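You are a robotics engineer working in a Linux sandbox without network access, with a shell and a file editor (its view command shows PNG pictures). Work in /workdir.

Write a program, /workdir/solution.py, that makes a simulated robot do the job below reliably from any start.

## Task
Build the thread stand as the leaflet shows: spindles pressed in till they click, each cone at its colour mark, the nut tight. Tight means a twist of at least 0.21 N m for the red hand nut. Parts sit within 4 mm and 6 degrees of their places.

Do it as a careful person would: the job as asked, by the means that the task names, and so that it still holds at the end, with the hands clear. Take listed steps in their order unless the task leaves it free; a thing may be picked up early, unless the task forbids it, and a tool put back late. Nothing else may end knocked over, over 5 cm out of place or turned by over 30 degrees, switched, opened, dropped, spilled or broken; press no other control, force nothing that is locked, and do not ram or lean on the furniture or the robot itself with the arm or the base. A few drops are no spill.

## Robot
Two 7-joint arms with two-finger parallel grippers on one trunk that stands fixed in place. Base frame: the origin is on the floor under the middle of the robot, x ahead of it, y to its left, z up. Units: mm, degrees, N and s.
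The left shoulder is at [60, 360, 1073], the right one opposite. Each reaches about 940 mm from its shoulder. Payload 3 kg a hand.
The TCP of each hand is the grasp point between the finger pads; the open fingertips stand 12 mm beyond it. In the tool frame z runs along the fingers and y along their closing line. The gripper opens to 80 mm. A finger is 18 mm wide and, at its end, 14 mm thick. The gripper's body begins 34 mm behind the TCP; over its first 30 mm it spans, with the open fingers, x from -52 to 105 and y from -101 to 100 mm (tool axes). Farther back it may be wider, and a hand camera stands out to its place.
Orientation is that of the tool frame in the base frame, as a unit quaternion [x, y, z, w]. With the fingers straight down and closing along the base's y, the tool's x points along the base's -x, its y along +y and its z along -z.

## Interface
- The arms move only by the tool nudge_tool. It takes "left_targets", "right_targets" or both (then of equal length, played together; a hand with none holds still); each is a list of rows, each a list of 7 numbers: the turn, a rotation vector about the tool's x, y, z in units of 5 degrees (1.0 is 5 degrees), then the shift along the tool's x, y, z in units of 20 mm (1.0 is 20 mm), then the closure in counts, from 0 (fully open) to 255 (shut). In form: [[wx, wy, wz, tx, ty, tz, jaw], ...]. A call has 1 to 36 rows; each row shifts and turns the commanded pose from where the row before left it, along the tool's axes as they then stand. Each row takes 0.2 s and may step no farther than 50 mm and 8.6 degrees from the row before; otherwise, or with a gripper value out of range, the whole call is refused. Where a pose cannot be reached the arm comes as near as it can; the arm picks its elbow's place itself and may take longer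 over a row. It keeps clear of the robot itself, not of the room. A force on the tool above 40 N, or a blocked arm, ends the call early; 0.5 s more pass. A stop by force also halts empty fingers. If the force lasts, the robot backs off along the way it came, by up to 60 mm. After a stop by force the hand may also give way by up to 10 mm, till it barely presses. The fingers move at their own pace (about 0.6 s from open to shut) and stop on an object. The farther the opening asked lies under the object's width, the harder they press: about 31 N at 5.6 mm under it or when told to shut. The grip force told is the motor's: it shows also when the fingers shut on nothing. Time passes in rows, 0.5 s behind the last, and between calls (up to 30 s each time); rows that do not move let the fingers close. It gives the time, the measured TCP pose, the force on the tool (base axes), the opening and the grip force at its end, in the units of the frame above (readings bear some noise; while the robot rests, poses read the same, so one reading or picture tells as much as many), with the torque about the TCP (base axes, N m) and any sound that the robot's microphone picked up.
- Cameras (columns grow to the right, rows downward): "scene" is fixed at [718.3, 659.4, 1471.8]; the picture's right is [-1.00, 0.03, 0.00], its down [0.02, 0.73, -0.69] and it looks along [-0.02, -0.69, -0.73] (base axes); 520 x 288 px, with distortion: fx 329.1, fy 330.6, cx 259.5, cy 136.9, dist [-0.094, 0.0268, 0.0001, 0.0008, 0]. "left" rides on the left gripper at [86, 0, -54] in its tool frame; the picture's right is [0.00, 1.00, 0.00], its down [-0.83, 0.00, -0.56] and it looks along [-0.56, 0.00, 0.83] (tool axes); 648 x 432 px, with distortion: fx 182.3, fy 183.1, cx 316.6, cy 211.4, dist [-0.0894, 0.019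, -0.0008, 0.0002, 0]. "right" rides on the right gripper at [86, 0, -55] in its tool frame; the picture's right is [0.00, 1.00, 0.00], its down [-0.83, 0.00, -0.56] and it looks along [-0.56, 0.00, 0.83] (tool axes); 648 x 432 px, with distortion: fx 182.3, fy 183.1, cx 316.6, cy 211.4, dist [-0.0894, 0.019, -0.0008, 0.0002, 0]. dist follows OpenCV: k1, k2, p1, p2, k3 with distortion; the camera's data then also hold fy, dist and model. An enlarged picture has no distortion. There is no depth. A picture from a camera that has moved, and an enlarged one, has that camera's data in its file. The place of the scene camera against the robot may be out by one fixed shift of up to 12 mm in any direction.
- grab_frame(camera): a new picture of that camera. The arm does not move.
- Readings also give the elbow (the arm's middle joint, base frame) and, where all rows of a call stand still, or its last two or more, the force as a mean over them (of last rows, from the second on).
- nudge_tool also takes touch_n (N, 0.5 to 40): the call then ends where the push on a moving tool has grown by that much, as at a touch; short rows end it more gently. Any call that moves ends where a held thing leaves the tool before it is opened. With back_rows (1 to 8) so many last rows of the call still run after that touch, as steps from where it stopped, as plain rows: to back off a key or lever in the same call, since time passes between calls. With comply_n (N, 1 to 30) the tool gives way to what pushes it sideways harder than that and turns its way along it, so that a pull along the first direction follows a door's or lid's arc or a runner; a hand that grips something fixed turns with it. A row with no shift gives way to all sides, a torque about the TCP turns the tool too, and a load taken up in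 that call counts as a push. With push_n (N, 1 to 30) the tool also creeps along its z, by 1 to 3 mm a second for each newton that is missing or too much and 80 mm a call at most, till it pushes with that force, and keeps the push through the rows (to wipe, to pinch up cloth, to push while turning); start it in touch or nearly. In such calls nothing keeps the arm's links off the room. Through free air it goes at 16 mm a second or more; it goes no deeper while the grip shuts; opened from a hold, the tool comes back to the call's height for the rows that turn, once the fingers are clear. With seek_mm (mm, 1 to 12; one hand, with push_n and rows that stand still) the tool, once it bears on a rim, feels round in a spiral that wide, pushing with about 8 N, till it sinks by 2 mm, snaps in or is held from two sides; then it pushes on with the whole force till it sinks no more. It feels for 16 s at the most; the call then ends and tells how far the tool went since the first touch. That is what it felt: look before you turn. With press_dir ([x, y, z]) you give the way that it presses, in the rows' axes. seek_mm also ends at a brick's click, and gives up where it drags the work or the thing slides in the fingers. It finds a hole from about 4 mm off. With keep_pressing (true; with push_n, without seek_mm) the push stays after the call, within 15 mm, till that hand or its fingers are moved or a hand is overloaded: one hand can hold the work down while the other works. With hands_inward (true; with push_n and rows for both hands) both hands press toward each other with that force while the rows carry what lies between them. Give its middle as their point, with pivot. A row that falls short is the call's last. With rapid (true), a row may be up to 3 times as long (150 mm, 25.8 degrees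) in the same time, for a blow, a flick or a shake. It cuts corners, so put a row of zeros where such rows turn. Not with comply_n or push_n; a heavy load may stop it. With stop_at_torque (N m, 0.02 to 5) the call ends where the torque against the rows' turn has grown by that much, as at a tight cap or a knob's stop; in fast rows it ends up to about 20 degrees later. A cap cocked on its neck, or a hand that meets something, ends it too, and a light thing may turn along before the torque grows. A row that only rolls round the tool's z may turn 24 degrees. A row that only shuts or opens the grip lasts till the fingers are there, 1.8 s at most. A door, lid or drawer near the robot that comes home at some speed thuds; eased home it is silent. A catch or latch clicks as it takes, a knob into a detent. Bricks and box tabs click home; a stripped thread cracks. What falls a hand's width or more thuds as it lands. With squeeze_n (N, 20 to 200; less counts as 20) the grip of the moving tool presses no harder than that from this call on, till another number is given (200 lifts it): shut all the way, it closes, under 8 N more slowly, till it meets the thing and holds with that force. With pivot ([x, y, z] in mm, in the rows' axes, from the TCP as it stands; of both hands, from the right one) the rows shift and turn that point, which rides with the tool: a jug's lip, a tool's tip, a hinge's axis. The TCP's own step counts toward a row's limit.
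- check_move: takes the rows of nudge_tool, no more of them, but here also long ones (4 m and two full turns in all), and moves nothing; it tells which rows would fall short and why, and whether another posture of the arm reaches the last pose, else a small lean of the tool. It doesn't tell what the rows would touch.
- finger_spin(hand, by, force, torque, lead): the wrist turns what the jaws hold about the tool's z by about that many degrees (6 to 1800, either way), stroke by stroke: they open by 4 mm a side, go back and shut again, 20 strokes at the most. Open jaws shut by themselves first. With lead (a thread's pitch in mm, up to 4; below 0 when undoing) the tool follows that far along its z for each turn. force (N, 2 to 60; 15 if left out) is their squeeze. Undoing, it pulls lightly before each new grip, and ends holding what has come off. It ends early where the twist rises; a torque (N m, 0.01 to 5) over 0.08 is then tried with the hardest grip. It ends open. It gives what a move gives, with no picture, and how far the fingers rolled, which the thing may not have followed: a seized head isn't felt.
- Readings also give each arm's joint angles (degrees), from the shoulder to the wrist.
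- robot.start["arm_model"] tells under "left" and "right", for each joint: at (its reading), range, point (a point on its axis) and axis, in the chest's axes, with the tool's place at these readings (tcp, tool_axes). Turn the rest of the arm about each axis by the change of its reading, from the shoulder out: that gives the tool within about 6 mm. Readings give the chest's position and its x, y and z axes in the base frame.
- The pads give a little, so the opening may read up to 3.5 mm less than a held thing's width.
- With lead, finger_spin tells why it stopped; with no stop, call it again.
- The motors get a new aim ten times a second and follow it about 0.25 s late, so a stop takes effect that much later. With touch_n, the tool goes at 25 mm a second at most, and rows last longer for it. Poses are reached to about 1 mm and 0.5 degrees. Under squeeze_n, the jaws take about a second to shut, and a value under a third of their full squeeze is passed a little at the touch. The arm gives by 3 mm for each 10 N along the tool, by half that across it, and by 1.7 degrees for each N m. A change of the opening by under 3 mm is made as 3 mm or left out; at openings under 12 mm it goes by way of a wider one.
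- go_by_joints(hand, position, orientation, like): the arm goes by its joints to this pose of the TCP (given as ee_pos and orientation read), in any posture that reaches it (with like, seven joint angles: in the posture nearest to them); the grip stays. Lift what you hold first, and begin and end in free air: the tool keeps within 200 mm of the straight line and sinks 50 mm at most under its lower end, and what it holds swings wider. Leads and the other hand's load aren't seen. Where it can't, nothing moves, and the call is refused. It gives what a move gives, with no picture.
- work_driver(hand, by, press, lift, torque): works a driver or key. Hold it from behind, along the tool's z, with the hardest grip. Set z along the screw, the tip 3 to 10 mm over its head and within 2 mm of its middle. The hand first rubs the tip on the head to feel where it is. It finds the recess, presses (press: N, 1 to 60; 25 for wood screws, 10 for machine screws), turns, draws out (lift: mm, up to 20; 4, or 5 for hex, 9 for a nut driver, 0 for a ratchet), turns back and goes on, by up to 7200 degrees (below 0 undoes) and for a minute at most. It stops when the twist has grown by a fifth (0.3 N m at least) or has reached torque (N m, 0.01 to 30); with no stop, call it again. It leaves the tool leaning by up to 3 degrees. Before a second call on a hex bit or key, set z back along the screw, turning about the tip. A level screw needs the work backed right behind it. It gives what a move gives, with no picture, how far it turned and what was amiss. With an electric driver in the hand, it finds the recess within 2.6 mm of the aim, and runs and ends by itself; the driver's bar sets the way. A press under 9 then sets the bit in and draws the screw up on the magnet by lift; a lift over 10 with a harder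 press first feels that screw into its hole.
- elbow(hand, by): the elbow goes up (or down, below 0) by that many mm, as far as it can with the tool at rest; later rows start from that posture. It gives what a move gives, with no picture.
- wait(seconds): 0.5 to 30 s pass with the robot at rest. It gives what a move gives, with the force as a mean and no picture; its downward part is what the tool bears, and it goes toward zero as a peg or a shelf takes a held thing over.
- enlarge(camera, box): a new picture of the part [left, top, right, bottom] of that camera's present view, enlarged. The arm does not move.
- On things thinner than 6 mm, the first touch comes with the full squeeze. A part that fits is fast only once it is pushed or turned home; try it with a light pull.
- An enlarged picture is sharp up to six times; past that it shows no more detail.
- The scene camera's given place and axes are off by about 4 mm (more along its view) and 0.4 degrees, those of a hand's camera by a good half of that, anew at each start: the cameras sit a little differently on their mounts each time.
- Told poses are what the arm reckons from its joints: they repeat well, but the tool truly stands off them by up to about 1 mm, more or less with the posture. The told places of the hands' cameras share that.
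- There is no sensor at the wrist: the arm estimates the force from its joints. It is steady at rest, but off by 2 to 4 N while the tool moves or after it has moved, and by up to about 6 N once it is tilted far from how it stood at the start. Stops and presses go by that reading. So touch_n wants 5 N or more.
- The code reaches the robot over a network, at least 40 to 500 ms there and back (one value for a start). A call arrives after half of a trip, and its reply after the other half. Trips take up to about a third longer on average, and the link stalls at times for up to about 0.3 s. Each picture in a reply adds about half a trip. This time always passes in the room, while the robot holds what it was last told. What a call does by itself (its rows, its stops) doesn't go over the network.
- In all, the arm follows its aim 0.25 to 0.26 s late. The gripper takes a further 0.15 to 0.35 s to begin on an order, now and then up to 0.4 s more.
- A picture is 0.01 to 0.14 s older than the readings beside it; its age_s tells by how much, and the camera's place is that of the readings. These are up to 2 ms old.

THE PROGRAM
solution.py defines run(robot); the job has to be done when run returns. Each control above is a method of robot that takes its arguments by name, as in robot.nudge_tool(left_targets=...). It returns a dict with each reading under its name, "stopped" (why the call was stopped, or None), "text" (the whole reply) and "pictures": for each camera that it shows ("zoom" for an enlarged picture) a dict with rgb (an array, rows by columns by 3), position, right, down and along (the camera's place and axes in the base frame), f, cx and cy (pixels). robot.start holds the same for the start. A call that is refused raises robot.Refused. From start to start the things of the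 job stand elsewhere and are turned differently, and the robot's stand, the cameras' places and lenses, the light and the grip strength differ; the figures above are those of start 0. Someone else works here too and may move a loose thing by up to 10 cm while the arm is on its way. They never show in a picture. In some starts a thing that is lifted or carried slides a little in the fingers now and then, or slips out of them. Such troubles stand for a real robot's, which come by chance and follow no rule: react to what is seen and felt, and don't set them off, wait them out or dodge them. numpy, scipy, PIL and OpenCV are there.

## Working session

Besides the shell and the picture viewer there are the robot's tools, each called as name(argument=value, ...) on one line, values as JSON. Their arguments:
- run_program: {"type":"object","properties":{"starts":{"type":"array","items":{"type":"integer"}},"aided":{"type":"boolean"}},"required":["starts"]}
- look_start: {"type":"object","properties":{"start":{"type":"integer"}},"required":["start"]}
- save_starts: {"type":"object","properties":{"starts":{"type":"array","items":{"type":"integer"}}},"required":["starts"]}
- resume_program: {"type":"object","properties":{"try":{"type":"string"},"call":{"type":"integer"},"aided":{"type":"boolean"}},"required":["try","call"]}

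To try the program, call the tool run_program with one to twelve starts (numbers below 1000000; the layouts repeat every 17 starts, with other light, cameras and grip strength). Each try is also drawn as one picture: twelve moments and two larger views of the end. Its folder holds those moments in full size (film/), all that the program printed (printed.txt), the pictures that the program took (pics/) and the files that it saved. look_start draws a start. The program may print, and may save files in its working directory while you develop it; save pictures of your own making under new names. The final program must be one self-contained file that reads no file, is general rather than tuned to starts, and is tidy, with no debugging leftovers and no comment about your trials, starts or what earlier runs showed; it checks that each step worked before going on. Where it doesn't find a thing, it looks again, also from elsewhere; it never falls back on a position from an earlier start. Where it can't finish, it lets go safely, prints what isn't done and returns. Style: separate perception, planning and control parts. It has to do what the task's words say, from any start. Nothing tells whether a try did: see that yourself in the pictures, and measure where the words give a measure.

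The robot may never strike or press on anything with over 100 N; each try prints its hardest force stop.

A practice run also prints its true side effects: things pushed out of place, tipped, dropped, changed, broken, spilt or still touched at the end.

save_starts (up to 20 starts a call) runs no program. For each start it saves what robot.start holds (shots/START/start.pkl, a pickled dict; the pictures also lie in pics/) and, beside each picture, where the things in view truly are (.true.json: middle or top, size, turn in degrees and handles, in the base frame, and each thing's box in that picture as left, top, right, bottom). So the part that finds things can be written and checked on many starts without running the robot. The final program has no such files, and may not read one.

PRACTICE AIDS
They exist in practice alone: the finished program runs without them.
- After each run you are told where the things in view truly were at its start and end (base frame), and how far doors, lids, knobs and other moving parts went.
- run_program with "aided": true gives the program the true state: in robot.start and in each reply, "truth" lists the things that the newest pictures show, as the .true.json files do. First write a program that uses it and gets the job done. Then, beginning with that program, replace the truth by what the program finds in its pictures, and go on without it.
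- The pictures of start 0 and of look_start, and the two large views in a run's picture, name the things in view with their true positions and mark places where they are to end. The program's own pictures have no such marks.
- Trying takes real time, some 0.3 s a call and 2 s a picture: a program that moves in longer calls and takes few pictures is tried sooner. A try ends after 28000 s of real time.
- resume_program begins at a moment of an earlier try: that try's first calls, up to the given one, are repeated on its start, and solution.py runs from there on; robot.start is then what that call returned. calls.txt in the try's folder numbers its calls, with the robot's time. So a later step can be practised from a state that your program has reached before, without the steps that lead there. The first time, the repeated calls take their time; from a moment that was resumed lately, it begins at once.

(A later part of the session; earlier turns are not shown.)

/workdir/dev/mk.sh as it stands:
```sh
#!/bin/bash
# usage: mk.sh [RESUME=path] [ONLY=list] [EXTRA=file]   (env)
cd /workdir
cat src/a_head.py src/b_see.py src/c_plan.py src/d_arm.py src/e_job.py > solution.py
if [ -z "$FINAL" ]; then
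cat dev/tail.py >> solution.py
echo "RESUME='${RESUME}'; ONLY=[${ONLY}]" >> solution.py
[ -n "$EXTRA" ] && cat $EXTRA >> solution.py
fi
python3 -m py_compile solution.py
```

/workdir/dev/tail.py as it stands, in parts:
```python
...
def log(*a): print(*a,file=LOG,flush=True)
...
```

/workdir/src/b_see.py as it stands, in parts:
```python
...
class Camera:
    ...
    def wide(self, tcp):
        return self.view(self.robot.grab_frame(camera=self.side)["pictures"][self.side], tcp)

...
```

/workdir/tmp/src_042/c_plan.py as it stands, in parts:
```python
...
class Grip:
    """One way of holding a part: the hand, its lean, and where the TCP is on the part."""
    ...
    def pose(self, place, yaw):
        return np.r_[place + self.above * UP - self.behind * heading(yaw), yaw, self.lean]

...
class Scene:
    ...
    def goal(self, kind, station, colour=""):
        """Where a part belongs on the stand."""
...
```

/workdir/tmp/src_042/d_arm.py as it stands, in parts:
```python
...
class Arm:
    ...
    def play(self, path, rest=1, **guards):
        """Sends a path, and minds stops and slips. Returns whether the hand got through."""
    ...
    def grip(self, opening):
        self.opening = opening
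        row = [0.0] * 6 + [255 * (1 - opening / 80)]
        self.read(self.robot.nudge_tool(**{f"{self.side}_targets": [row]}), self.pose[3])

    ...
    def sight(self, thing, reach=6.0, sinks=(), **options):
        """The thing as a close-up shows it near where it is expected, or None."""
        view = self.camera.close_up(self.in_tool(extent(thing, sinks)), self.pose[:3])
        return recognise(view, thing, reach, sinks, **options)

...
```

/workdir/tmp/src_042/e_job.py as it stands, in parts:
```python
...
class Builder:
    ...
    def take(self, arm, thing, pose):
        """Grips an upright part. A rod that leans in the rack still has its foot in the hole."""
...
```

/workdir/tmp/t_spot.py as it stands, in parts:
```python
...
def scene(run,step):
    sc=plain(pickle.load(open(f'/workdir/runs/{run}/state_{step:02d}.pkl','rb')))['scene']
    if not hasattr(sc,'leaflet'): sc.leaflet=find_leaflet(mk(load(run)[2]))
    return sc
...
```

View /workdir/runs/048_start84/film.png

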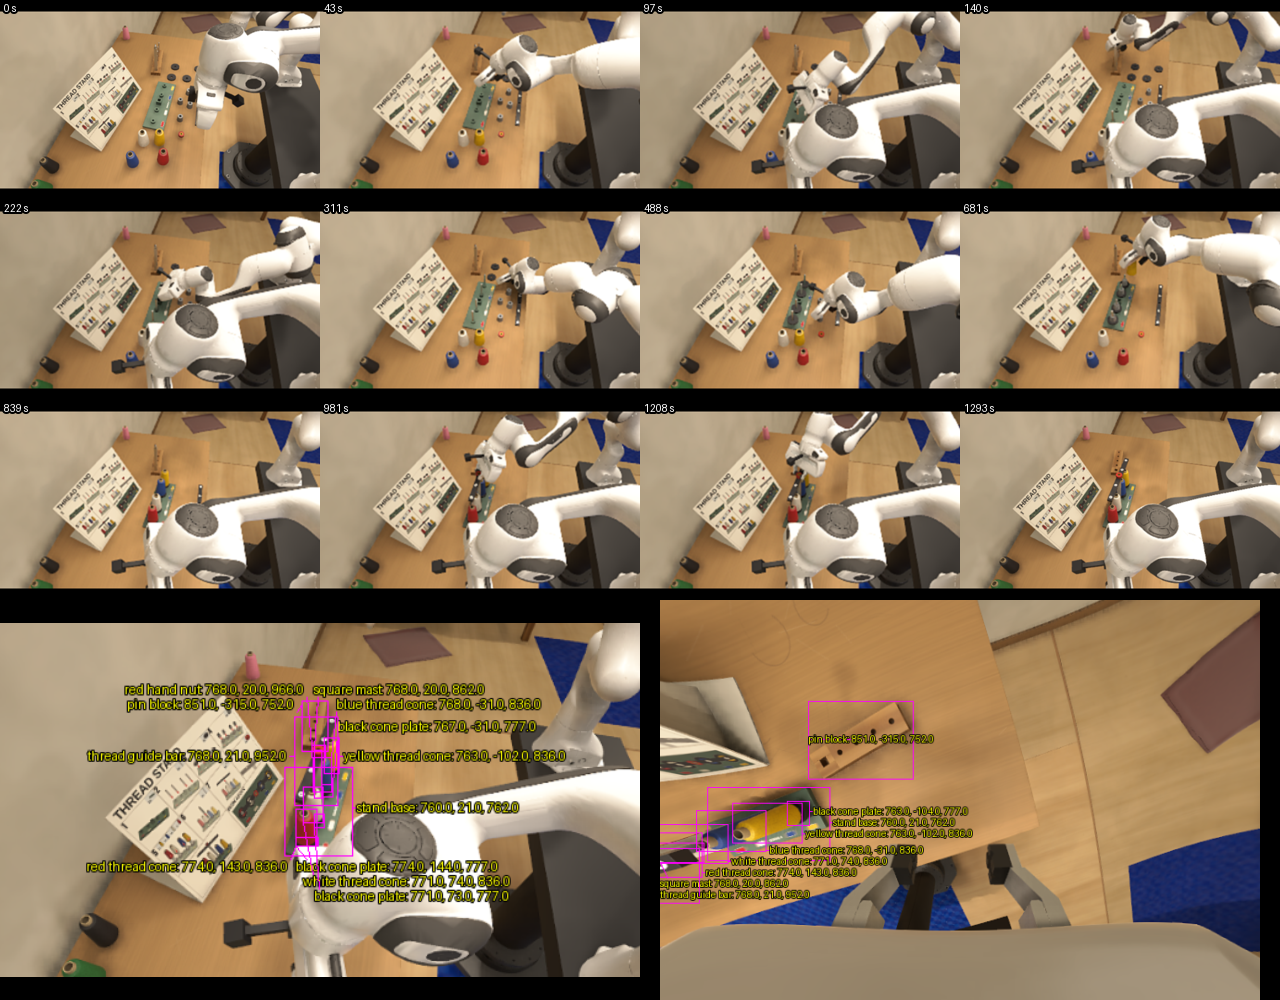

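```bash
cd /workdir; cat dev/x_nut4.py; echo ------; cat dev/x_nut3.py; grep -E "^STEP 19" runs/048_start269/log.txt runs/048_start295/log.txt runs/048_start84/log.txt; tail -n 4 runs/048_start269/calls.txt | cut -c1-200
```

```text
def extra(b):
    d=_rich(pickle.load(open('/workdir/runs/014_start0/nut.pkl','rb'))); hold,part=d['hold'],d['part']; arm=b.arms['left']
    def nut():
        arm.wide(); T=[(t['centre'],t['yaw'],t['tilt']) for t in STATE['truth'] if any(k in t['name'] for k in('nut','bar','mast'))]; log('   T',T)
    z=959; xy=np.array([811.,13.4])
    def arc(a,b,z0,z1):
        n=int(abs(b-a)/7)+1
        return np.array([hold.pose(np.r_[xy,z0+(z1-z0)*t],a+(b-a)*t) for t in np.arange(n+1)/n])
    for i in range(3):
        arm.grip(42); yaw=40
        arm.move(*arc(arm.wanted[3],yaw,z,z)[1::3],hold.pose(np.r_[xy,z],yaw)); arm.settle(hold.pose(np.r_[xy,z],yaw)); arm.move(hold.pose(np.r_[xy,z],yaw)); arm.grip(0); nut()
        for y in np.arange(40,-50,-10) if i else (40,10,-20,-30,-40):
            y2=y-10 if (i or y<0) else y-30
            ok=arm.play(arc(y,y2,z,z),rest=3); nut()
            if not ok: return
    arm.grip(42); arm.rise(30); arm.sight(Thing('nut',np.r_[xy,z]),rise=9)
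------
def extra(b):
    d=_rich(pickle.load(open('/workdir/runs/014_start0/nut.pkl','rb'))); hold,part=d['hold'],d['part']; arm=b.arms['left']
    def nut():
        arm.wide(); T=[(t['name'][-4:],t['centre'],t['yaw'],t['tilt']) for t in STATE['truth'] if any(k in t['name'] for k in('nut','bar','mast'))]; log(T); return T[-1][1][2]
    z=962; yaw=arm.wanted[3]; xy=part.place[:2]
    def arc(a,b,z0,z1):
        n=int(abs(b-a)/7)+1
        return np.array([hold.pose(np.r_[xy,z0+(z1-z0)*t],a+(b-a)*t) for t in np.arange(n+1)/n])
    for i in range(30):
        arm.grip(40); yaw=40
        arm.play(arc(arm.wanted[3],yaw,z,z)); arm.grip(0)
        ok=arm.play(arc(yaw,-55,z,z-0.4),rest=2,stop_at_torque=0.6); h=nut(); log('CALL',STATE['calls'])
        z=max(h-9,959)
        _save(b,20+i)
        if not ok and h<968: break
    arm.sight(Thing('nut',np.r_[xy,z]),rise=9)
runs/048_start269/log.txt:STEP 19 calls 518 time 1268.7
runs/048_start295/log.txt:STEP 19 calls 513 time 1140.7
runs/048_start84/log.txt:STEP 19 calls 502 time 1285.3
517 1269.1 s enlarge
518 1269.9 s enlarge
519 1274.8 s nudge_tool
520 1275.2 s grab_frame
```

```bash
cd /workdir; cat > dev/x_nut5.py <<'EOF'
def extra(b):
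    arm=[a for a in b.arms.values() if abs(a.pose[1])<200][0]
    nut=b.scene.goal('nut',0.0).thing; nut=arm.sight(nut) or nut
    def T():
        arm.wide(); return [(t['name'][-4:],t['centre'][2],t['yaw']) for t in STATE['truth'] if any(k in t['name'] for k in('nut','mast'))]
    g=Grip(arm.side,30,1,17); yaw=arm.wanted[3]; pose=g.pose(nut.place,yaw)
    b.take(arm,nut,pose); hold,arm.hold=arm.hold,None
    log('CHK',0,arm.twist,T())
    for k in range(1,16):
        arm.play(np.array([hold.pose(nut.place,yaw+3*k)]),rest=3); log('CHK',3*k,arm.twist,T())
    arm.grip(44); log('CHK open',arm.twist,T())
EOF
RESUME=/workdir/runs/048_start269/state_19.pkl EXTRA=dev/x_nut5.py dev/mk.sh
```

```text
(no output)
```

resume_program(try="048_start269", call=518, aided=true)

```text
start 269: the program ran to its end; ended at 1315 s after 37 calls; force stops 0; side effects: none; picture: runs/049_start269/film.png
truly, at the start (base frame, mm): stand base middle [793.0, 6.0, 762.0], turned -102.0 degrees; black cone plate middle [650.0, -215.0, 745.0], turned -82.0 degrees; cone holder middle [622.0, 120.0, 757.0], turned -107.0 degrees; red thread cone middle [580.0, 308.0, 794.0], turned -101.0 degrees; black cone plate middle [634.0, -303.0, 745.0], turned -99.0 degrees; cone holder middle [632.0, 52.0, 757.0], turned -82.0 degrees; white thread cone middle [791.0, 246.0, 794.0], turned -113.0 degrees; black cone plate middle [730.0, -210.0, 745.0], turned -90.0 degrees; cone holder middle [672.0, -34.0, 757.0], turned -84.0 degrees; blue thread cone middle [701.0, 354.0, 794.0], turned -90.0 degrees; black cone plate middle [731.0, -338.0, 745.0], turned -86.0 degrees; cone holder middle [660.0, -90.0, 757.0], turned -72.0 degrees; yellow thread cone middle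 [705.0, 224.0, 794.0], turned -78.0 degrees; square mast middle [894.0, -218.0, 851.0], turned -112.0 degrees; thread guide bar middle [565.0, -35.0, 746.0], turned -92.0 degrees; spindle middle [877.0, -259.0, 795.0], turned -112.0 degrees
truly, at the end (base frame, mm): stand base middle [793.0, 6.0, 762.0], turned -102.0 degrees; black cone plate middle [827.0, 125.0, 777.0], turned -54.0 degrees; red thread cone middle [826.0, 125.0, 836.0], turned -68.0 degrees; black cone plate middle [790.0, -46.0, 777.0], turned -86.0 degrees; white thread cone middle [811.0, 56.0, 836.0], turned -125.0 degrees; black cone plate middle [812.0, 56.0, 777.0], turned -77.0 degrees; blue thread cone middle [792.0, -46.0, 836.0], turned -117.0 degrees; black cone plate middle [776.0, -117.0, 777.0], turned -18.0 degrees; yellow thread cone middle [778.0, -118.0, 836.0], turned -100.0 degrees; square mast middle [801.0, 5.0, 862.0], turned -99.0 degrees; thread guide bar middle [801.0, 5.0, 952.0], turned -103.0 degrees; red hand nut middle [801.0, 5.0, 966.0], turned -114.0 degrees; leaflet middle [1017.0, 55.0, 873.0], turned -84.0 degrees; pin block middle [859.0, -301.0, 752.0], turned -112.0 degrees
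```

```bash
cd /workdir; grep CHK runs/049_start269/log.txt; grep -A400 "==== ('nut'" runs/048_start269/log.txt | grep -E " e \[" | tail -n 24 | cut -c1-130
```

```text
CHK 0 0.37 [('mast', 862.0, -100.0)]
CHK 3 -0.09 [('mast', 862.0, -98.0)]
CHK 6 -0.15 [('mast', 862.0, -98.0)]
CHK 9 -0.27 [('mast', 862.0, -98.0)]
CHK 12 -0.17 [('mast', 863.0, -98.0)]
CHK 15 -0.19 [('mast', 862.0, -98.0)]
CHK 18 0.16 [('mast', 862.0, -98.0)]
CHK 21 0.08 [('mast', 862.0, -99.0)]
CHK 24 0.0 [('mast', 862.0, -99.0)]
CHK 27 0.07 [('mast', 862.0, -99.0)]
CHK 30 0.2 [('mast', 863.0, -99.0)]
CHK 33 0.29 [('mast', 863.0, -99.0)]
CHK 36 0.19 [('mast', 863.0, -99.0)]
CHK 39 0.27 [('mast', 863.0, -99.0)]
CHK 42 0.12 [('mast', 862.0, -99.0)]
CHK 45 0.09 [('mast', 863.0, -99.0)]
CHK open 0.25 [('mast', 862.0, -99.0)]
    471 l [800.2   4.2 976.1  43.   29.9] e [-0.5  0.4 -0.3 -0.2 -0. ] F [ 0.7 -0.5 -1.9] T 0.19 g 44.1 q58,16,-45,71  
    473 l [800.4   5.2 976.1 -57.   29.9] e [ 0.1  0.4 -0.7 -0.3 -0.1] F [ 0.  -1.1  0.3] T 0.08 g 29.2 q60,54,-38,41  
    475 l [800.2   4.2 976.1  43.   29.9] e [-0.4  0.  -0.2 -0.2  0.1] F [ 0.6 -0.9 -1. ] T 0.22 g 44.1 q58,15,-44,72  
    477 l [800.3   5.2 976.1 -47.   29.9] e [-0.3 -0.4 -0.5 -0.1  0.1] F [ 1.3 -0.5  0.8] T 0.16 g 29.2 q56,49,-40,37  
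    479 l [800.2   4.2 976.1  43.   29.9] e [-0.6 -0.5 -0.1 -0.3  0.1] F [ 1.1  1.3 -1. ] T 0.12 g 44.1 q58,15,-44,72  
    481 l [800.2   5.1 976.1 -37.   29.9] e [-0.5  0.6 -0.4 -0.2 -0. ] F [ 1.4 -1.6 -0.4] T 0.05 g 29.2 q52,42,-40,34  
    483 l [800.2   4.2 976.1  43.   29.9] e [-1.3  0.7 -0.4  0.  -0.1] F [-0.3  0.4 -1.4] T 0.02 g 44.1 q57,13,-42,71  
    485 l [800.4   5.2 976.1 -57.   29.9] e [ 0.6  0.5 -0.4 -0.   0.1] F [ 0.5 -1.3 -0.3] T 0.12 g 28.6 q59,53,-37,40  
    487 l [800.2   4.2 976.1  43.   29.9] e [-0.4 -0.7 -0.6 -0.2  0.1] F [ 1.1 -0.3 -1.7] T 0.22 g 43.7 q58,13,-43,71  
    489 l [800.3   5.2 976.1 -47.   29.9] e [-0.   0.2  0.2  0.  -0.1] F [ 0.1 -1.7 -0.4] T 0.26 g 28.8 q54,47,-37,36  
    491 l [800.2   4.2 976.1  43.   29.9] e [-0.2 -0.4  0.1 -0.1  0.1] F [-0.2  0.5  0.2] T 0.09 g 43.9 q58,13,-43,71  
    493 l [800.2   5.1 976.1 -37.   29.9] e [0.1 0.4 0.2 0.4 0.4] F [ 2.5 -0.9 -0.2] T 0.35 g 29.2 q51,41,-39,33  
    495 l [800.2   4.2 976.1  43.   29.9] e [-0.3  0.6 -0.4  0.3 -0.2] F [ 1.1 -0.1 -0.8] T 0.37 g 44.1 q58,12,-41,71  
    497 l [800.4   5.2 976.1 -57.   29.9] e [-0.   0.3  0.3  0.6 -0.2] F [ 0.1 -1.7 -0.2] T 0.45 g 28.6 q57,50,-34,40  
    499 l [800.2   4.2 976.1  43.   29.9] e [-0.2 -0.6 -0.1 -0.1  0.1] F [ 0.2  0.4 -1.2] T 0.22 g 43.5 q58,12,-41,71  
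    501 l [800.3   5.2 976.1 -47.   29.9] e [ 0.1  0.4  0.1  0.2 -0. ] F [ 2.6 -1.1  0.3] T 0.22 g 29.0 q54,45,-36,36  
    503 l [800.2   4.2 976.1  43.   29.9] e [-0.6  0.5  0.3  0.2 -0.3] F [ 0.6 -0.8  0.3] T 0.25 g 44.1 q58,10,-40,71  
    505 l [800.2   5.1 976.1 -37.   29.9] e [-0.3  0.1  0.   0.3  0. ] F [ 1.8 -1.5  1.1] T 0.43 g 29.2 q50,39,-36,33  
    508 l [ 764.    33.  1002.7  -37.    29.9] e [-0.6  0.2 -0.1 -0.1  0.1] F [ 1.2 -1.9 -0.4] T 0.28 g 44.1 q41,44,-36,30  
    511 l [ 800.1    5.4 1002.7  -25.6   30. ] e [-0.2  0.  -0.3 -0.4 -0.1] F [ 1.3 -0.1 -0.8] T 0.12 g 44.1 q46,36,-39,35  
    512 l [800.1   5.4 975.  -25.6  30. ] e [-0.4 -0.3  0.  -0.3 -0.1] F [-0.1 -1.4 -0.4] T 0.31 g 44.1 q48,34,-40,33 touch 
    514 l [799.6   5.  975.  -21.6  29.9] e [ 0.2  0.5  0.3 -0.1 -0. ] F [-0.5  0.   2.3] T 0.03 g 28.6 q47,32,-41,33  
    516 l [ 756.9   22.  1002.7  -21.6   29.9] e [ 0.1  0.2  0.  -0.1 -0. ] F [ 1.9 -1.6 -0.8] T 0.25 g 43.7 q37,34,-40,30  
    519 l [ 700.  480. 1050.   20.   20.] e [-0.5 -0.4  1.5  0.1  0.1] F [ 0.9 -1.2 -0.4] T 0.23 g 43.7 q11,29,-15,36  
```

```bash
cd /workdir; rm -rf tmp/src_048; cp -r src tmp/src_048; FINAL=1 dev/mk.sh; wc -l solution.py; awk 'length>110' solution.py | wc -l; grep -nE "truth|open\(|pickle|HARNESS|TODO|debug" solution.py; python3 -m pyflakes solution.py 2>&1 | head; md5sum solution.py
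```

```text
2084 solution.py
0
python3.13: No module named pyflakes
82759cfd84a09d67780fe24531e4859e  solution.py
```

run_program(starts=[100,101,102,103,104,105,106,107,108,109,110,111])

```text
start 100: the program ran to its end; ended at 1169 s after 503 calls; force stops 0; side effects: none; picture: runs/050_start100/film.png
truly, at the start (base frame, mm): stand base middle [761.0, 22.0, 762.0], turned -92.0 degrees; black cone plate middle [577.0, -202.0, 745.0], turned -106.0 degrees; cone holder middle [660.0, 128.0, 757.0], turned -100.0 degrees; red thread cone middle [617.0, 332.0, 794.0], turned -68.0 degrees; black cone plate middle [634.0, -306.0, 745.0], turned -115.0 degrees; cone holder middle [662.0, 55.0, 757.0], turned -91.0 degrees; white thread cone middle [796.0, 241.0, 794.0], turned -89.0 degrees; black cone plate middle [698.0, -217.0, 745.0], turned -111.0 degrees; cone holder middle [664.0, -50.0, 757.0], turned -112.0 degrees; blue thread cone middle [781.0, 328.0, 794.0], turned -125.0 degrees; black cone plate middle [738.0, -314.0, 745.0], turned -90.0 degrees; cone holder middle [650.0, -123.0, 757.0], turned -71.0 degrees; yellow thread cone middle [698.0, 228.0, 794.0], turned -88.0 degrees; square mast middle [850.0, -242.0, 851.0], turned -100.0 degrees; thread guide bar middle [562.0, 65.0, 746.0], turned -96.0 degrees; spindle middle [842.0, -286.0, 795.0], turned -100.0 degrees
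truly, at the end (base frame, mm): stand base middle [761.0, 22.0, 762.0], turned -92.0 degrees; black cone plate middle [774.0, 146.0, 777.0], turned -78.0 degrees; red thread cone middle [775.0, 145.0, 836.0], turned -30.0 degrees; black cone plate middle [772.0, 74.0, 777.0], turned -88.0 degrees; white thread cone middle [773.0, 74.0, 836.0], turned -100.0 degrees; black cone plate middle [765.0, -102.0, 777.0], turned -60.0 degrees; blue thread cone middle [768.0, -30.0, 836.0], turned -151.0 degrees; black cone plate middle [768.0, -29.0, 777.0], turned -67.0 degrees; yellow thread cone middle [767.0, -101.0, 836.0], turned -110.0 degrees; square mast middle [769.0, 22.0, 862.0], turned -93.0 degrees; thread guide bar middle [769.0, 22.0, 952.0], turned -94.0 degrees; red hand nut middle [769.0, 22.0, 966.0], turned 171.0 degrees; pin block middle [834.0, -330.0, 752.0], turned -100.0 degrees
Trying again: the fingers did not close on the plate.
The thread stand is built.

start 101: the program ran to its end; ended at 1267 s after 526 calls; force stops 0; side effects: none; picture: runs/050_start101/film.png
truly, at the start (base frame, mm): stand base middle [760.0, 21.0, 762.0], turned -92.0 degrees; black cone plate middle [641.0, -209.0, 745.0], turned -80.0 degrees; cone holder middle [602.0, -2.0, 757.0], turned -74.0 degrees; red thread cone middle [686.0, 323.0, 794.0], turned -97.0 degrees; black cone plate middle [575.0, -311.0, 745.0], turned -107.0 degrees; cone holder middle [642.0, 92.0, 757.0], turned -92.0 degrees; white thread cone middle [794.0, 256.0, 794.0], turned -97.0 degrees; black cone plate middle [736.0, -201.0, 745.0], turned -90.0 degrees; cone holder middle [657.0, -16.0, 757.0], turned -87.0 degrees; blue thread cone middle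 [816.0, 363.0, 794.0], turned -101.0 degrees; black cone plate middle [728.0, -300.0, 745.0], turned -82.0 degrees; cone holder middle [618.0, -93.0, 757.0], turned -66.0 degrees; yellow thread cone middle [721.0, 237.0, 794.0], turned -92.0 degrees; square mast middle [842.0, -226.0, 851.0], turned -84.0 degrees; thread guide bar middle [551.0, -28.0, 746.0], turned -90.0 degrees; spindle middle [847.0, -270.0, 795.0], turned -84.0 degrees
truly, at the end (base frame, mm): stand base middle [760.0, 21.0, 762.0], turned -92.0 degrees; black cone plate middle [774.0, 145.0, 777.0], turned -52.0 degrees; red thread cone middle [773.0, 144.0, 836.0], turned -54.0 degrees; black cone plate middle [766.0, -31.0, 777.0], turned -83.0 degrees; white thread cone middle [772.0, 71.0, 836.0], turned -108.0 degrees; black cone plate middle [764.0, -103.0, 777.0], turned -102.0 degrees; blue thread cone middle [767.0, -32.0, 836.0], turned -128.0 degrees; black cone plate middle [771.0, 73.0, 777.0], turned -54.0 degrees; yellow thread cone middle [766.0, -103.0, 836.0], turned -113.0 degrees; square mast middle [768.0, 20.0, 862.0], turned -92.0 degrees; thread guide bar middle [768.0, 20.0, 952.0], turned -95.0 degrees; red hand nut middle [768.0, 20.0, 966.0], turned -130.0 degrees; pin block middle [852.0, -315.0, 752.0], turned -84.0 degrees
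Trying again: the fingers did not close on the plate.
The thread stand is built.

start 102: the program ran to its end; ended at 1347 s after 569 calls; force stops 0; side effects: none; picture: runs/050_start102/film.png
truly, at the start (base frame, mm): stand base middle [803.0, 14.0, 762.0], turned -90.0 degrees; black cone plate middle [626.0, -218.0, 745.0], turned -85.0 degrees; cone holder middle [660.0, 133.0, 757.0], turned -86.0 degrees; red thread cone middle [603.0, 300.0, 794.0], turned -64.0 degrees; black cone plate middle [636.0, -297.0, 745.0], turned -88.0 degrees; cone holder middle [709.0, 57.0, 757.0], turned -94.0 degrees; white thread cone middle [816.0, 243.0, 794.0], turned -86.0 degrees; black cone plate middle [732.0, -222.0, 745.0], turned -82.0 degrees; cone holder middle [663.0, -50.0, 757.0], turned -113.0 degrees; blue thread cone middle [832.0, 333.0, 794.0], turned -119.0 degrees; black cone plate middle [720.0, -304.0, 745.0], turned -96.0 degrees; cone holder middle [681.0, -119.0, 757.0], turned -111.0 degrees; yellow thread cone middle [684.0, 206.0, 794.0], turned -89.0 degrees; square mast middle [839.0, -236.0, 851.0], turned -98.0 degrees; thread guide bar middle [599.0, -5.0, 746.0], turned -97.0 degrees; spindle middle [833.0, -281.0, 795.0], turned -98.0 degrees
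truly, at the end (base frame, mm): stand base middle [803.0, 14.0, 762.0], turned -90.0 degrees; black cone plate middle [811.0, 138.0, 777.0], turned -58.0 degrees; red thread cone middle [812.0, 139.0, 836.0], turned -18.0 degrees; black cone plate middle [812.0, -110.0, 777.0], turned -18.0 degrees; white thread cone middle [811.0, 66.0, 836.0], turned -96.0 degrees; black cone plate middle [811.0, 66.0, 777.0], turned -45.0 degrees; blue thread cone middle [813.0, -37.0, 836.0], turned -148.0 degrees; black cone plate middle [812.0, -38.0, 777.0], turned -73.0 degrees; yellow thread cone middle [812.0, -111.0, 836.0], turned -109.0 degrees; square mast middle [811.0, 14.0, 862.0], turned -88.0 degrees; thread guide bar middle [811.0, 14.0, 952.0], turned -91.0 degrees; red hand nut middle [811.0, 14.0, 966.0], turned -163.0 degrees; pin block middle [827.0, -326.0, 752.0], turned -98.0 degrees
Trying again: the plate slipped out of the fingers.
Trying again: the nut slipped out of the fingers.
The thread stand is built.

start 103: the program ran to its end; ended at 1203 s after 501 calls; force stops 0; side effects: none; picture: runs/050_start103/film.png
truly, at the start (base frame, mm): stand base middle [789.0, 7.0, 762.0], turned -91.0 degrees; black cone plate middle [577.0, -177.0, 745.0], turned -99.0 degrees; cone holder middle [609.0, 102.0, 757.0], turned -84.0 degrees; red thread cone middle [610.0, 306.0, 794.0], turned -113.0 degrees; black cone plate middle [623.0, -346.0, 745.0], turned -117.0 degrees; cone holder middle [682.0, 74.0, 757.0], turned -81.0 degrees; white thread cone middle [798.0, 247.0, 794.0], turned -89.0 degrees; black cone plate middle [659.0, -213.0, 745.0], turned -104.0 degrees; cone holder middle [694.0, -6.0, 757.0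], turned -82.0 degrees; blue thread cone middle [767.0, 369.0, 794.0], turned -121.0 degrees; black cone plate middle [716.0, -305.0, 745.0], turned -121.0 degrees; cone holder middle [621.0, -65.0, 757.0], turned -95.0 degrees; yellow thread cone middle [698.0, 273.0, 794.0], turned -74.0 degrees; square mast middle [826.0, -202.0, 851.0], turned -79.0 degrees; thread guide bar middle [557.0, 12.0, 746.0], turned -87.0 degrees; spindle middle [835.0, -246.0, 795.0], turned -79.0 degrees
truly, at the end (base frame, mm): stand base middle [789.0, 7.0, 762.0], turned -91.0 degrees; black cone plate middle [801.0, 131.0, 777.0], turned -70.0 degrees; red thread cone middle [802.0, 132.0, 836.0], turned -70.0 degrees; black cone plate middle [795.0, -118.0, 777.0], turned -48.0 degrees; white thread cone middle [799.0, 60.0, 836.0], turned -101.0 degrees; black cone plate middle [799.0, 59.0, 777.0], turned -69.0 degrees; blue thread cone middle [797.0, -44.0, 836.0], turned -147.0 degrees; black cone plate middle [797.0, -45.0, 777.0], turned -97.0 degrees; yellow thread cone middle [796.0, -117.0, 836.0], turned -131.0 degrees; square mast middle [797.0, 7.0, 862.0], turned -94.0 degrees; thread guide bar middle [797.0, 7.0, 952.0], turned -95.0 degrees; red hand nut middle [797.0, 7.0, 966.0], turned -158.0 degrees; pin block middle [843.0, -290.0, 752.0], turned -79.0 degrees
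The thread stand is built.

start 104: the program ran to its end; ended at 1299 s after 566 calls; force stops 0; side effects: none; picture: runs/050_start104/film.png
truly, at the start (base frame, mm): stand base middle [777.0, 11.0, 762.0], turned -84.0 degrees; black cone plate middle [576.0, -209.0, 745.0], turned -101.0 degrees; cone holder middle [666.0, 103.0, 757.0], turned -100.0 degrees; red thread cone middle [603.0, 319.0, 794.0], turned -85.0 degrees; black cone plate middle [617.0, -327.0, 745.0], turned -99.0 degrees; cone holder middle [635.0, 45.0, 757.0], turned -87.0 degrees; white thread cone middle [791.0, 232.0, 794.0], turned -103.0 degrees; black cone plate middle [732.0, -203.0, 745.0], turned -94.0 degrees; cone holder middle [652.0, -40.0, 757.0], turned -65.0 degrees; blue thread cone middle [716.0, 315.0, 794.0], turned -104.0 degrees; black cone plate middle [750.0, -298.0, 745.0], turned -72.0 degrees; cone holder middle [638.0, -103.0, 757.0], turned -80.0 degrees; yellow thread cone middle [694.0, 225.0, 794.0], turned -92.0 degrees; square mast middle [875.0, -238.0, 851.0], turned -99.0 degrees; thread guide bar middle [574.0, 8.0, 746.0], turned -95.0 degrees; spindle middle [868.0, -283.0, 795.0], turned -99.0 degrees
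truly, at the end (base frame, mm): stand base middle [777.0, 11.0, 762.0], turned -84.0 degrees; black cone plate middle [772.0, 135.0, 777.0], turned -79.0 degrees; red thread cone middle [772.0, 136.0, 836.0], turned -33.0 degrees; black cone plate middle [791.0, -39.0, 777.0], turned -112.0 degrees; white thread cone middle [781.0, 64.0, 836.0], turned -121.0 degrees; black cone plate middle [799.0, -111.0, 777.0], turned -103.0 degrees; blue thread cone middle [791.0, -38.0, 836.0], turned -135.0 degrees; black cone plate middle [780.0, 64.0, 777.0], turned -40.0 degrees; yellow thread cone middle [800.0, -110.0, 836.0], turned -151.0 degrees; square mast middle [785.0, 12.0, 862.0], turned -84.0 degrees; thread guide bar middle [785.0, 12.0, 952.0], turned -85.0 degrees; red hand nut middle [785.0, 12.0, 966.0], turned 176.0 degrees; pin block middle [861.0, -327.0, 752.0], turned -99.0 degrees
Trying again: the blue cone slipped out of the fingers.
Trying again: the blue cone slipped out of the fingers.
Trying again: the white cone slipped out of the fingers.
The thread stand is built.

start 105: the program ran to its end; ended at 1310 s after 548 calls; force stops 0; side effects: none; picture: runs/050_start105/film.png
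truly, at the start (base frame, mm): stand base middle [822.0, -2.0, 762.0], turned -96.0 degrees; black cone plate middle [579.0, -196.0, 745.0], turned -99.0 degrees; cone holder middle [711.0, 118.0, 757.0], turned -76.0 degrees; red thread cone middle [732.0, 316.0, 794.0], turned -83.0 degrees; black cone plate middle [645.0, -307.0, 745.0], turned -101.0 degrees; cone holder middle [676.0, 25.0, 757.0], turned -72.0 degrees; white thread cone middle [881.0, 247.0, 794.0], turned -69.0 degrees; black cone plate middle [751.0, -220.0, 745.0], turned -86.0 degrees; cone holder middle [681.0, -33.0, 757.0], turned -97.0 degrees; blue thread cone middle [880.0, 343.0, 794.0], turned -67.0 degrees; black cone plate middle [727.0, -315.0, 745.0], turned -94.0 degrees; cone holder middle [713.0, -129.0, 757.0], turned -91.0 degrees; yellow thread cone middle [779.0, 224.0, 794.0], turned -114.0 degrees; square mast middle [834.0, -248.0, 851.0], turned -91.0 degrees; thread guide bar middle [608.0, 19.0, 746.0], turned -84.0 degrees; spindle middle [833.0, -293.0, 795.0], turned -91.0 degrees
truly, at the end (base frame, mm): stand base middle [822.0, -2.0, 762.0], turned -96.0 degrees; black cone plate middle [843.0, 120.0, 777.0], turned -75.0 degrees; red thread cone middle [842.0, 120.0, 836.0], turned -44.0 degrees; black cone plate middle [826.0, -55.0, 777.0], turned -81.0 degrees; white thread cone middle [837.0, 49.0, 836.0], turned -80.0 degrees; black cone plate middle [836.0, 49.0, 777.0], turned -70.0 degrees; blue thread cone middle [827.0, -54.0, 836.0], turned -93.0 degrees; black cone plate middle [819.0, -127.0, 777.0], turned -29.0 degrees; yellow thread cone middle [819.0, -129.0, 836.0], turned -134.0 degrees; square mast middle [830.0, -3.0, 862.0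], turned -95.0 degrees; thread guide bar middle [830.0, -3.0, 952.0], turned -97.0 degrees; red hand nut middle [830.0, -3.0, 966.0], turned -170.0 degrees; pin block middle [832.0, -338.0, 752.0], turned -91.0 degrees
The thread stand is built.

start 106: the program ran to its end; ended at 1221 s after 576 calls; force stops 0; side effects: none; picture: runs/050_start106/film.png
truly, at the start (base frame, mm): stand base middle [816.0, 12.0, 762.0], turned -101.0 degrees; black cone plate middle [647.0, -214.0, 745.0], turned -83.0 degrees; cone holder middle [653.0, 155.0, 757.0], turned -119.0 degrees; red thread cone middle [615.0, 288.0, 794.0], turned -127.0 degrees; black cone plate middle [561.0, -273.0, 745.0], turned -100.0 degrees; cone holder middle [652.0, 91.0, 757.0], turned -92.0 degrees; white thread cone middle [896.0, 255.0, 794.0], turned -89.0 degrees; black cone plate middle [729.0, -223.0, 745.0], turned -97.0 degrees; cone holder middle [636.0, -4.0, 757.0], turned -63.0 degrees; blue thread cone middle [807.0, 349.0, 794.0], turned -96.0 degrees; black cone plate middle [725.0, -339.0, 745.0], turned -73.0 degrees; cone holder middle [623.0, -97.0, 757.0], turned -110.0 degrees; yellow thread cone middle [732.0, 264.0, 794.0], turned -70.0 degrees; square mast middle [811.0, -208.0, 851.0], turned -74.0 degrees; thread guide bar middle [563.0, -70.0, 746.0], turned -89.0 degrees; spindle middle [824.0, -252.0, 795.0], turned -74.0 degrees
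truly, at the end (base frame, mm): stand base middle [816.0, 12.0, 762.0], turned -101.0 degrees; black cone plate middle [848.0, 132.0, 777.0], turned -54.0 degrees; red thread cone middle [845.0, 133.0, 836.0], turned -97.0 degrees; black cone plate middle [835.0, 62.0, 777.0], turned -61.0 degrees; white thread cone middle [836.0, 62.0, 836.0], turned -105.0 degrees; black cone plate middle [801.0, -112.0, 777.0], turned -116.0 degrees; blue thread cone middle [817.0, -40.0, 836.0], turned -122.0 degrees; black cone plate middle [815.0, -40.0, 777.0], turned -44.0 degrees; yellow thread cone middle [803.0, -112.0, 836.0], turned -84.0 degrees; square mast middle [907.0, -295.0, 748.0], turned 10.0 degrees; thread guide bar middle [563.0, -70.0, 746.0], turned -89.0 degrees; red hand nut middle [578.0, 127.0, 748.0], turned -111.0 degrees; pin block middle [836.0, -295.0, 752.0], turned -74.0 degrees
Trying again: the holder is no longer where it was.
Trying again: the yellow cone slipped out of the fingers.
Trying again: the mast does not go in.
Trying again: the mast is no longer where it was.
Trying again: no mast is to be had.
Trying again: no mast is to be had.
Trying again: no mast is to be had.
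Giving up: no mast is to be had.
Not fitted: 1 mast, 1 bar, 1 nut.

start 107: the program ran to its end; ended at 1082 s after 498 calls; force stops 0; side effects: none; picture: runs/050_start107/film.png
truly, at the start (base frame, mm): stand base middle [779.0, 26.0, 762.0], turned -89.0 degrees; black cone plate middle [591.0, -207.0, 745.0], turned -108.0 degrees; cone holder middle [637.0, 85.0, 757.0], turned -98.0 degrees; red thread cone middle [712.0, 317.0, 794.0], turned -122.0 degrees; black cone plate middle [611.0, -326.0, 745.0], turned -71.0 degrees; cone holder middle [660.0, 24.0, 757.0], turned -96.0 degrees; white thread cone middle [843.0, 251.0, 794.0], turned -101.0 degrees; black cone plate middle [708.0, -222.0, 745.0], turned -94.0 degrees; cone holder middle [655.0, -45.0, 757.0], turned -83.0 degrees; blue thread cone middle [924.0, 318.0, 794.0], turned -71.0 degrees; black cone plate middle [770.0, -322.0, 745.0], turned -98.0 degrees; cone holder middle [623.0, -127.0, 757.0], turned -105.0 degrees; yellow thread cone middle [697.0, 235.0, 794.0], turned -94.0 degrees; square mast middle [850.0, -264.0, 851.0], turned -83.0 degrees; thread guide bar middle [559.0, 27.0, 746.0], turned -94.0 degrees; spindle middle [855.0, -308.0, 795.0], turned -83.0 degrees
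truly, at the end (base frame, mm): stand base middle [779.0, 26.0, 762.0], turned -89.0 degrees; black cone plate middle [784.0, 149.0, 777.0], turned -111.0 degrees; red thread cone middle [783.0, 148.0, 836.0], turned -76.0 degrees; black cone plate middle [789.0, -98.0, 777.0], turned 1.0 degrees; white thread cone middle [787.0, 79.0, 836.0], turned -110.0 degrees; black cone plate middle [788.0, -26.0, 777.0], turned -73.0 degrees; blue thread cone middle [790.0, -26.0, 836.0], turned -104.0 degrees; black cone plate middle [786.0, 77.0, 777.0], turned -102.0 degrees; yellow thread cone middle [791.0, -97.0, 836.0], turned -118.0 degrees; square mast middle [787.0, 26.0, 862.0], turned -90.0 degrees; thread guide bar middle [787.0, 26.0, 952.0], turned -92.0 degrees; red hand nut middle [787.0, 26.0, 966.0], turned -179.0 degrees; pin block middle [860.0, -353.0, 752.0], turned -83.0 degrees
The thread stand is built.

start 108: the program ran to its end; ended at 1097 s after 517 calls; force stops 0; side effects: none; picture: runs/050_start108/film.png
truly, at the start (base frame, mm): stand base middle [800.0, 20.0, 762.0], turned -93.0 degrees; black cone plate middle [607.0, -184.0, 745.0], turned -79.0 degrees; cone holder middle [575.0, 20.0, 757.0], turned -83.0 degrees; red thread cone middle [673.0, 363.0, 794.0], turned -62.0 degrees; black cone plate middle [598.0, -296.0, 745.0], turned -81.0 degrees; cone holder middle [680.0, 63.0, 757.0], turned -75.0 degrees; white thread cone middle [836.0, 249.0, 794.0], turned -61.0 degrees; black cone plate middle [730.0, -216.0, 745.0], turned -115.0 degrees; cone holder middle [669.0, -36.0, 757.0], turned -91.0 degrees; blue thread cone middle [791.0, 355.0, 794.0], turned -74.0 degrees; black cone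 plate middle [765.0, -331.0, 745.0], turned -121.0 degrees; cone holder middle [671.0, -99.0, 757.0], turned -90.0 degrees; yellow thread cone middle [727.0, 263.0, 794.0], turned -106.0 degrees; square mast middle [854.0, -234.0, 851.0], turned -89.0 degrees; thread guide bar middle [621.0, 8.0, 746.0], turned -90.0 degrees; spindle middle [855.0, -279.0, 795.0], turned -89.0 degrees
truly, at the end (base frame, mm): stand base middle [800.0, 20.0, 762.0], turned -93.0 degrees; black cone plate middle [815.0, 143.0, 777.0], turned -63.0 degrees; red thread cone middle [815.0, 142.0, 836.0], turned -25.0 degrees; black cone plate middle [810.0, 71.0, 777.0], turned -5.0 degrees; white thread cone middle [810.0, 73.0, 836.0], turned -74.0 degrees; black cone plate middle [802.0, -105.0, 777.0], turned -58.0 degrees; blue thread cone middle [808.0, -33.0, 836.0], turned -102.0 degrees; black cone plate middle [806.0, -33.0, 777.0], turned -69.0 degrees; yellow thread cone middle [804.0, -103.0, 836.0], turned -129.0 degrees; square mast middle [808.0, 19.0, 862.0], turned -95.0 degrees; thread guide bar middle [807.0, 20.0, 952.0], turned -96.0 degrees; red hand nut middle [808.0, 19.0, 966.0], turned -148.0 degrees; pin block middle [856.0, -324.0, 752.0], turned -89.0 degrees
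Trying again: the plate is no longer where it was.
The thread stand is built.

start 109: the program ran to its end; ended at 1101 s after 513 calls; force stops 0; side effects: none; picture: runs/050_start109/film.png
truly, at the start (base frame, mm): stand base middle [770.0, 7.0, 762.0], turned -93.0 degrees; black cone plate middle [648.0, -182.0, 745.0], turned -124.0 degrees; cone holder middle [644.0, 85.0, 757.0], turned -82.0 degrees; red thread cone middle [728.0, 332.0, 794.0], turned -107.0 degrees; black cone plate middle [591.0, -278.0, 745.0], turned -75.0 degrees; cone holder middle [640.0, 16.0, 757.0], turned -80.0 degrees; white thread cone middle [892.0, 150.0, 794.0], turned -98.0 degrees; black cone plate middle [730.0, -210.0, 745.0], turned -90.0 degrees; cone holder middle [621.0, -39.0, 757.0], turned -86.0 degrees; blue thread cone middle [814.0, 313.0, 794.0], turned -62.0 degrees; black cone plate middle [708.0, -302.0, 745.0], turned -74.0 degrees; cone holder middle [670.0, -102.0, 757.0], turned -88.0 degrees; yellow thread cone middle [789.0, 223.0, 794.0], turned -85.0 degrees; square mast middle [808.0, -246.0, 851.0], turned -83.0 degrees; thread guide bar middle [569.0, -57.0, 746.0], turned -86.0 degrees; spindle middle [813.0, -290.0, 795.0], turned -83.0 degrees
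truly, at the end (base frame, mm): stand base middle [770.0, 7.0, 762.0], turned -93.0 degrees; black cone plate middle [785.0, 130.0, 777.0], turned -101.0 degrees; red thread cone middle [785.0, 129.0, 836.0], turned -69.0 degrees; white thread cone middle [783.0, 58.0, 836.0], turned -106.0 degrees; black cone plate middle [773.0, -118.0, 777.0], turned -87.0 degrees; blue thread cone middle [776.0, -45.0, 836.0], turned -85.0 degrees; black cone plate middle [782.0, 59.0, 777.0], turned -55.0 degrees; cone holder middle [785.0, 130.0, 799.0], turned -71.0 degrees; yellow thread cone middle [774.0, -119.0, 836.0], turned -108.0 degrees; square mast middle [778.0, 6.0, 862.0], turned -94.0 degrees; thread guide bar middle [778.0, 6.0, 952.0], turned -95.0 degrees; spindle middle [785.0, 130.0, 806.0], turned -1.0 degrees; red hand nut middle [778.0, 6.0, 966.0], turned -116.0 degrees; pin block middle [818.0, -335.0, 752.0], turned -83.0 degrees
Trying again: the plate is no longer where it was.
The thread stand is built.

start 110: the program ran to its end; ended at 1458 s after 569 calls; force stops 0; side effects: none; picture: runs/050_start110/film.png
truly, at the start (base frame, mm): stand base middle [811.0, 9.0, 762.0], turned -80.0 degrees; black cone plate middle [606.0, -190.0, 745.0], turned -90.0 degrees; cone holder middle [628.0, 90.0, 757.0], turned -61.0 degrees; red thread cone middle [581.0, 308.0, 794.0], turned -101.0 degrees; black cone plate middle [620.0, -304.0, 745.0], turned -83.0 degrees; cone holder middle [686.0, 48.0, 757.0], turned -78.0 degrees; white thread cone middle [839.0, 234.0, 794.0], turned -91.0 degrees; black cone plate middle [685.0, -219.0, 745.0], turned -97.0 degrees; cone holder middle [642.0, -40.0, 757.0],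 turned -94.0 degrees; blue thread cone middle [881.0, 316.0, 794.0], turned -78.0 degrees; black cone plate middle [736.0, -343.0, 745.0], turned -80.0 degrees; cone holder middle [623.0, -125.0, 757.0], turned -100.0 degrees; yellow thread cone middle [720.0, 243.0, 794.0], turned -79.0 degrees; square mast middle [834.0, -221.0, 851.0], turned -92.0 degrees; thread guide bar middle [563.0, -5.0, 746.0], turned -84.0 degrees; spindle middle [832.0, -266.0, 795.0], turned -92.0 degrees
truly, at the end (base frame, mm): stand base middle [811.0, 9.0, 762.0], turned -80.0 degrees; black cone plate middle [842.0, -111.0, 777.0], turned -55.0 degrees; red thread cone middle [798.0, 131.0, 836.0], turned -51.0 degrees; black cone plate middle [829.0, -41.0, 777.0], turned -23.0 degrees; white thread cone middle [812.0, 62.0, 836.0], turned -96.0 degrees; black cone plate middle [798.0, 133.0, 777.0], turned -66.0 degrees; blue thread cone middle [830.0, -41.0, 836.0], turned -113.0 degrees; black cone plate middle [811.0, 62.0, 777.0], turned -20.0 degrees; yellow thread cone middle [842.0, -111.0, 836.0], turned -134.0 degrees; square mast middle [819.0, 10.0, 862.0], turned -79.0 degrees; thread guide bar middle [819.0, 10.0, 952.0], turned -81.0 degrees; red hand nut middle [819.0, 10.0, 966.0], turned -164.0 degrees; pin block middle [831.0, -311.0, 752.0], turned -92.0 degrees
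Trying again: the holder is no longer where it was.
Trying again: the yellow cone slipped out of the fingers.
The thread stand is built.

start 111: the program ran to its end; ended at 1108 s after 509 calls; force stops 0; side effects: none; picture: runs/050_start111/film.png
truly, at the start (base frame, mm): stand base middle [797.0, 15.0, 762.0], turned -80.0 degrees; black cone plate middle [622.0, -194.0, 745.0], turned -68.0 degrees; cone holder middle [674.0, 85.0, 757.0], turned -87.0 degrees; red thread cone middle [682.0, 366.0, 794.0], turned -81.0 degrees; black cone plate middle [636.0, -345.0, 745.0], turned -72.0 degrees; cone holder middle [670.0, 18.0, 757.0], turned -83.0 degrees; white thread cone middle [813.0, 234.0, 794.0], turned -99.0 degrees; black cone plate middle [703.0, -218.0, 745.0], turned -87.0 degrees; cone holder middle [673.0, -40.0, 757.0], turned -106.0 degrees; blue thread cone middle [758.0, 347.0, 794.0], turned -96.0 degrees; black cone plate middle [718.0, -298.0, 745.0], turned -88.0 degrees; cone holder middle [668.0, -116.0, 757.0], turned -91.0 degrees; yellow thread cone middle [681.0, 233.0, 794.0], turned -98.0 degrees; square mast middle [848.0, -266.0, 851.0], turned -103.0 degrees; thread guide bar middle [601.0, 26.0, 746.0], turned -82.0 degrees; spindle middle [838.0, -310.0, 795.0], turned -103.0 degrees
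truly, at the end (base frame, mm): stand base middle [797.0, 15.0, 762.0], turned -80.0 degrees; black cone plate middle [785.0, 138.0, 777.0], turned -59.0 degrees; red thread cone middle [784.0, 137.0, 836.0], turned -36.0 degrees; black cone plate middle [826.0, -107.0, 777.0], turned -2.0 degrees; white thread cone middle [795.0, 68.0, 836.0], turned -107.0 degrees; black cone plate middle [814.0, -35.0, 777.0], turned -102.0 degrees; blue thread cone middle [813.0, -33.0, 836.0], turned -140.0 degrees; black cone plate middle [797.0, 68.0, 777.0], turned -33.0 degrees; yellow thread cone middle [827.0, -106.0, 836.0], turned -124.0 degrees; square mast middle [805.0, 16.0, 862.0], turned -80.0 degrees; thread guide bar middle [805.0, 16.0, 952.0], turned -82.0 degrees; red hand nut middle [805.0, 16.0, 966.0], turned -152.0 degrees; pin block middle [828.0, -354.0, 752.0], turned -103.0 degrees
The thread stand is built.
```

```bash
cd /workdir; md5sum solution.py; ls runs/050_start106 runs/050_start106/pics | head -30; ls runs/050_start106/pics | wc -l; cat runs/050_start106/printed.txt; tail -n 135 runs/050_start106/calls.txt | awk '{printf "%s:%s:%s ", $1,$2,substr($4,1,3)}'
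```

```text
82759cfd84a09d67780fe24531e4859e  solution.py
runs/050_start106:
calls.txt
film
film.png
pics
printed.txt
solution.py

runs/050_start106/pics:
000_left.json
000_left.png
000_right.json
000_right.png
000_scene.json
000_scene.png
005_zoom.json
005_zoom.png
006_left.json
006_left.png
007_zoom.json
007_zoom.png
008_right.json
008_right.png
009_left.json
009_left.png
010_right.json
010_right.png
016_right.json
016_right.png
020_zoom.json
290
Trying again: the holder is no longer where it was.
Trying again: the yellow cone slipped out of the fingers.
Trying again: the mast does not go in.
Trying again: the mast is no longer where it was.
Trying again: no mast is to be had.
Trying again: no mast is to be had.
Trying again: no mast is to be had.
Giving up: no mast is to be had.
Not fitted: 1 mast, 1 bar, 1 nut.
442:973.4:nud 443:974.7:nud 444:976.0:nud 445:977.4:nud 446:978.9:nud 447:980.5:nud 448:981.9:nud 449:983.2:nud 450:984.7:nud 451:986.3:nud 452:987.6:nud 453:989.0:nud 454:990.4:nud 455:991.9:nud 456:993.5:nud 457:994.8:nud 458:996.2:nud 459:997.5:nud 460:998.9:nud 461:1000.3:nud 462:1001.9:nud 463:1003.3:nud 464:1005.7:nud 465:1006.0:enl 466:1009.5:enl 467:1009.9:enl 468:1011.2:nud 469:1013.2:nud 470:1014.7:nud 471:1016.3:nud 472:1017.7:nud 473:1019.0:nud 474:1020.5:nud 475:1022.2:nud 476:1023.5:nud 477:1024.9:nud 478:1026.2:nud 479:1027.7:nud 480:1029.2:nud 481:1030.6:nud 482:1031.9:nud 483:1033.3:nud 484:1034.8:nud 485:1036.5:nud 486:1037.8:nud 487:1039.2:nud 488:1040.5:nud 489:1041.8:nud 490:1043.4:nud 491:1044.9:nud 492:1046.2:nud 493:1047.6:nud 494:1048.9:nud 495:1050.3:nud 496:1051.7:nud 497:1053.3:nud 498:1054.7:nud 499:1056.0:nud 500:1057.5:nud 501:1059.1:nud 502:1060.5:nud 503:1066.9:nud 504:1071.2:nud 505:1072.8:nud 506:1074.1:nud 507:1076.9:nud 508:1078.2:nud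 509:1082.7:nud 510:1084.0:nud 511:1084.3:gra 512:1088.4:nud 513:1092.9:nud 514:1094.3:nud 515:1094.5:gra 516:1097.6:nud 517:1097.8:enl 518:1102.6:nud 519:1104.1:nud 520:1108.0:nud 521:1108.2:gra 522:1108.9:enl 523:1109.3:enl 524:1114.5:nud 525:1118.1:nud 526:1119.1:nud 527:1119.3:gra 528:1125.0:nud 529:1128.6:nud 530:1130.2:nud 531:1130.4:gra 532:1135.8:nud 533:1136.7:nud 534:1137.0:gra 535:1137.9:enl 536:1141.0:nud 537:1141.9:nud 538:1142.2:gra 539:1143.0:enl 540:1148.1:nud 541:1151.7:nud 542:1152.6:nud 543:1152.9:gra 544:1157.0:nud 545:1160.4:nud 546:1161.3:nud 547:1161.6:gra 548:1165.5:nud 549:1166.5:nud 550:1166.7:gra 551:1167.5:enl 552:1172.7:nud 553:1176.2:nud 554:1177.2:nud 555:1177.5:gra 556:1181.5:nud 557:1185.1:nud 558:1186.1:nud 559:1186.3:gra 560:1190.2:nud 561:1191.2:nud 562:1191.4:gra 563:1192.3:enl 564:1197.5:nud 565:1200.9:nud 566:1201.8:nud 567:1202.0:gra 568:1206.0:nud 569:1209.4:nud 570:1210.3:nud 571:1210.6:gra 572:1214.3:nud 573:1215.3:nud 574:1215.5:gra 575:1216.3:enl 576:1221.1:nud 
```

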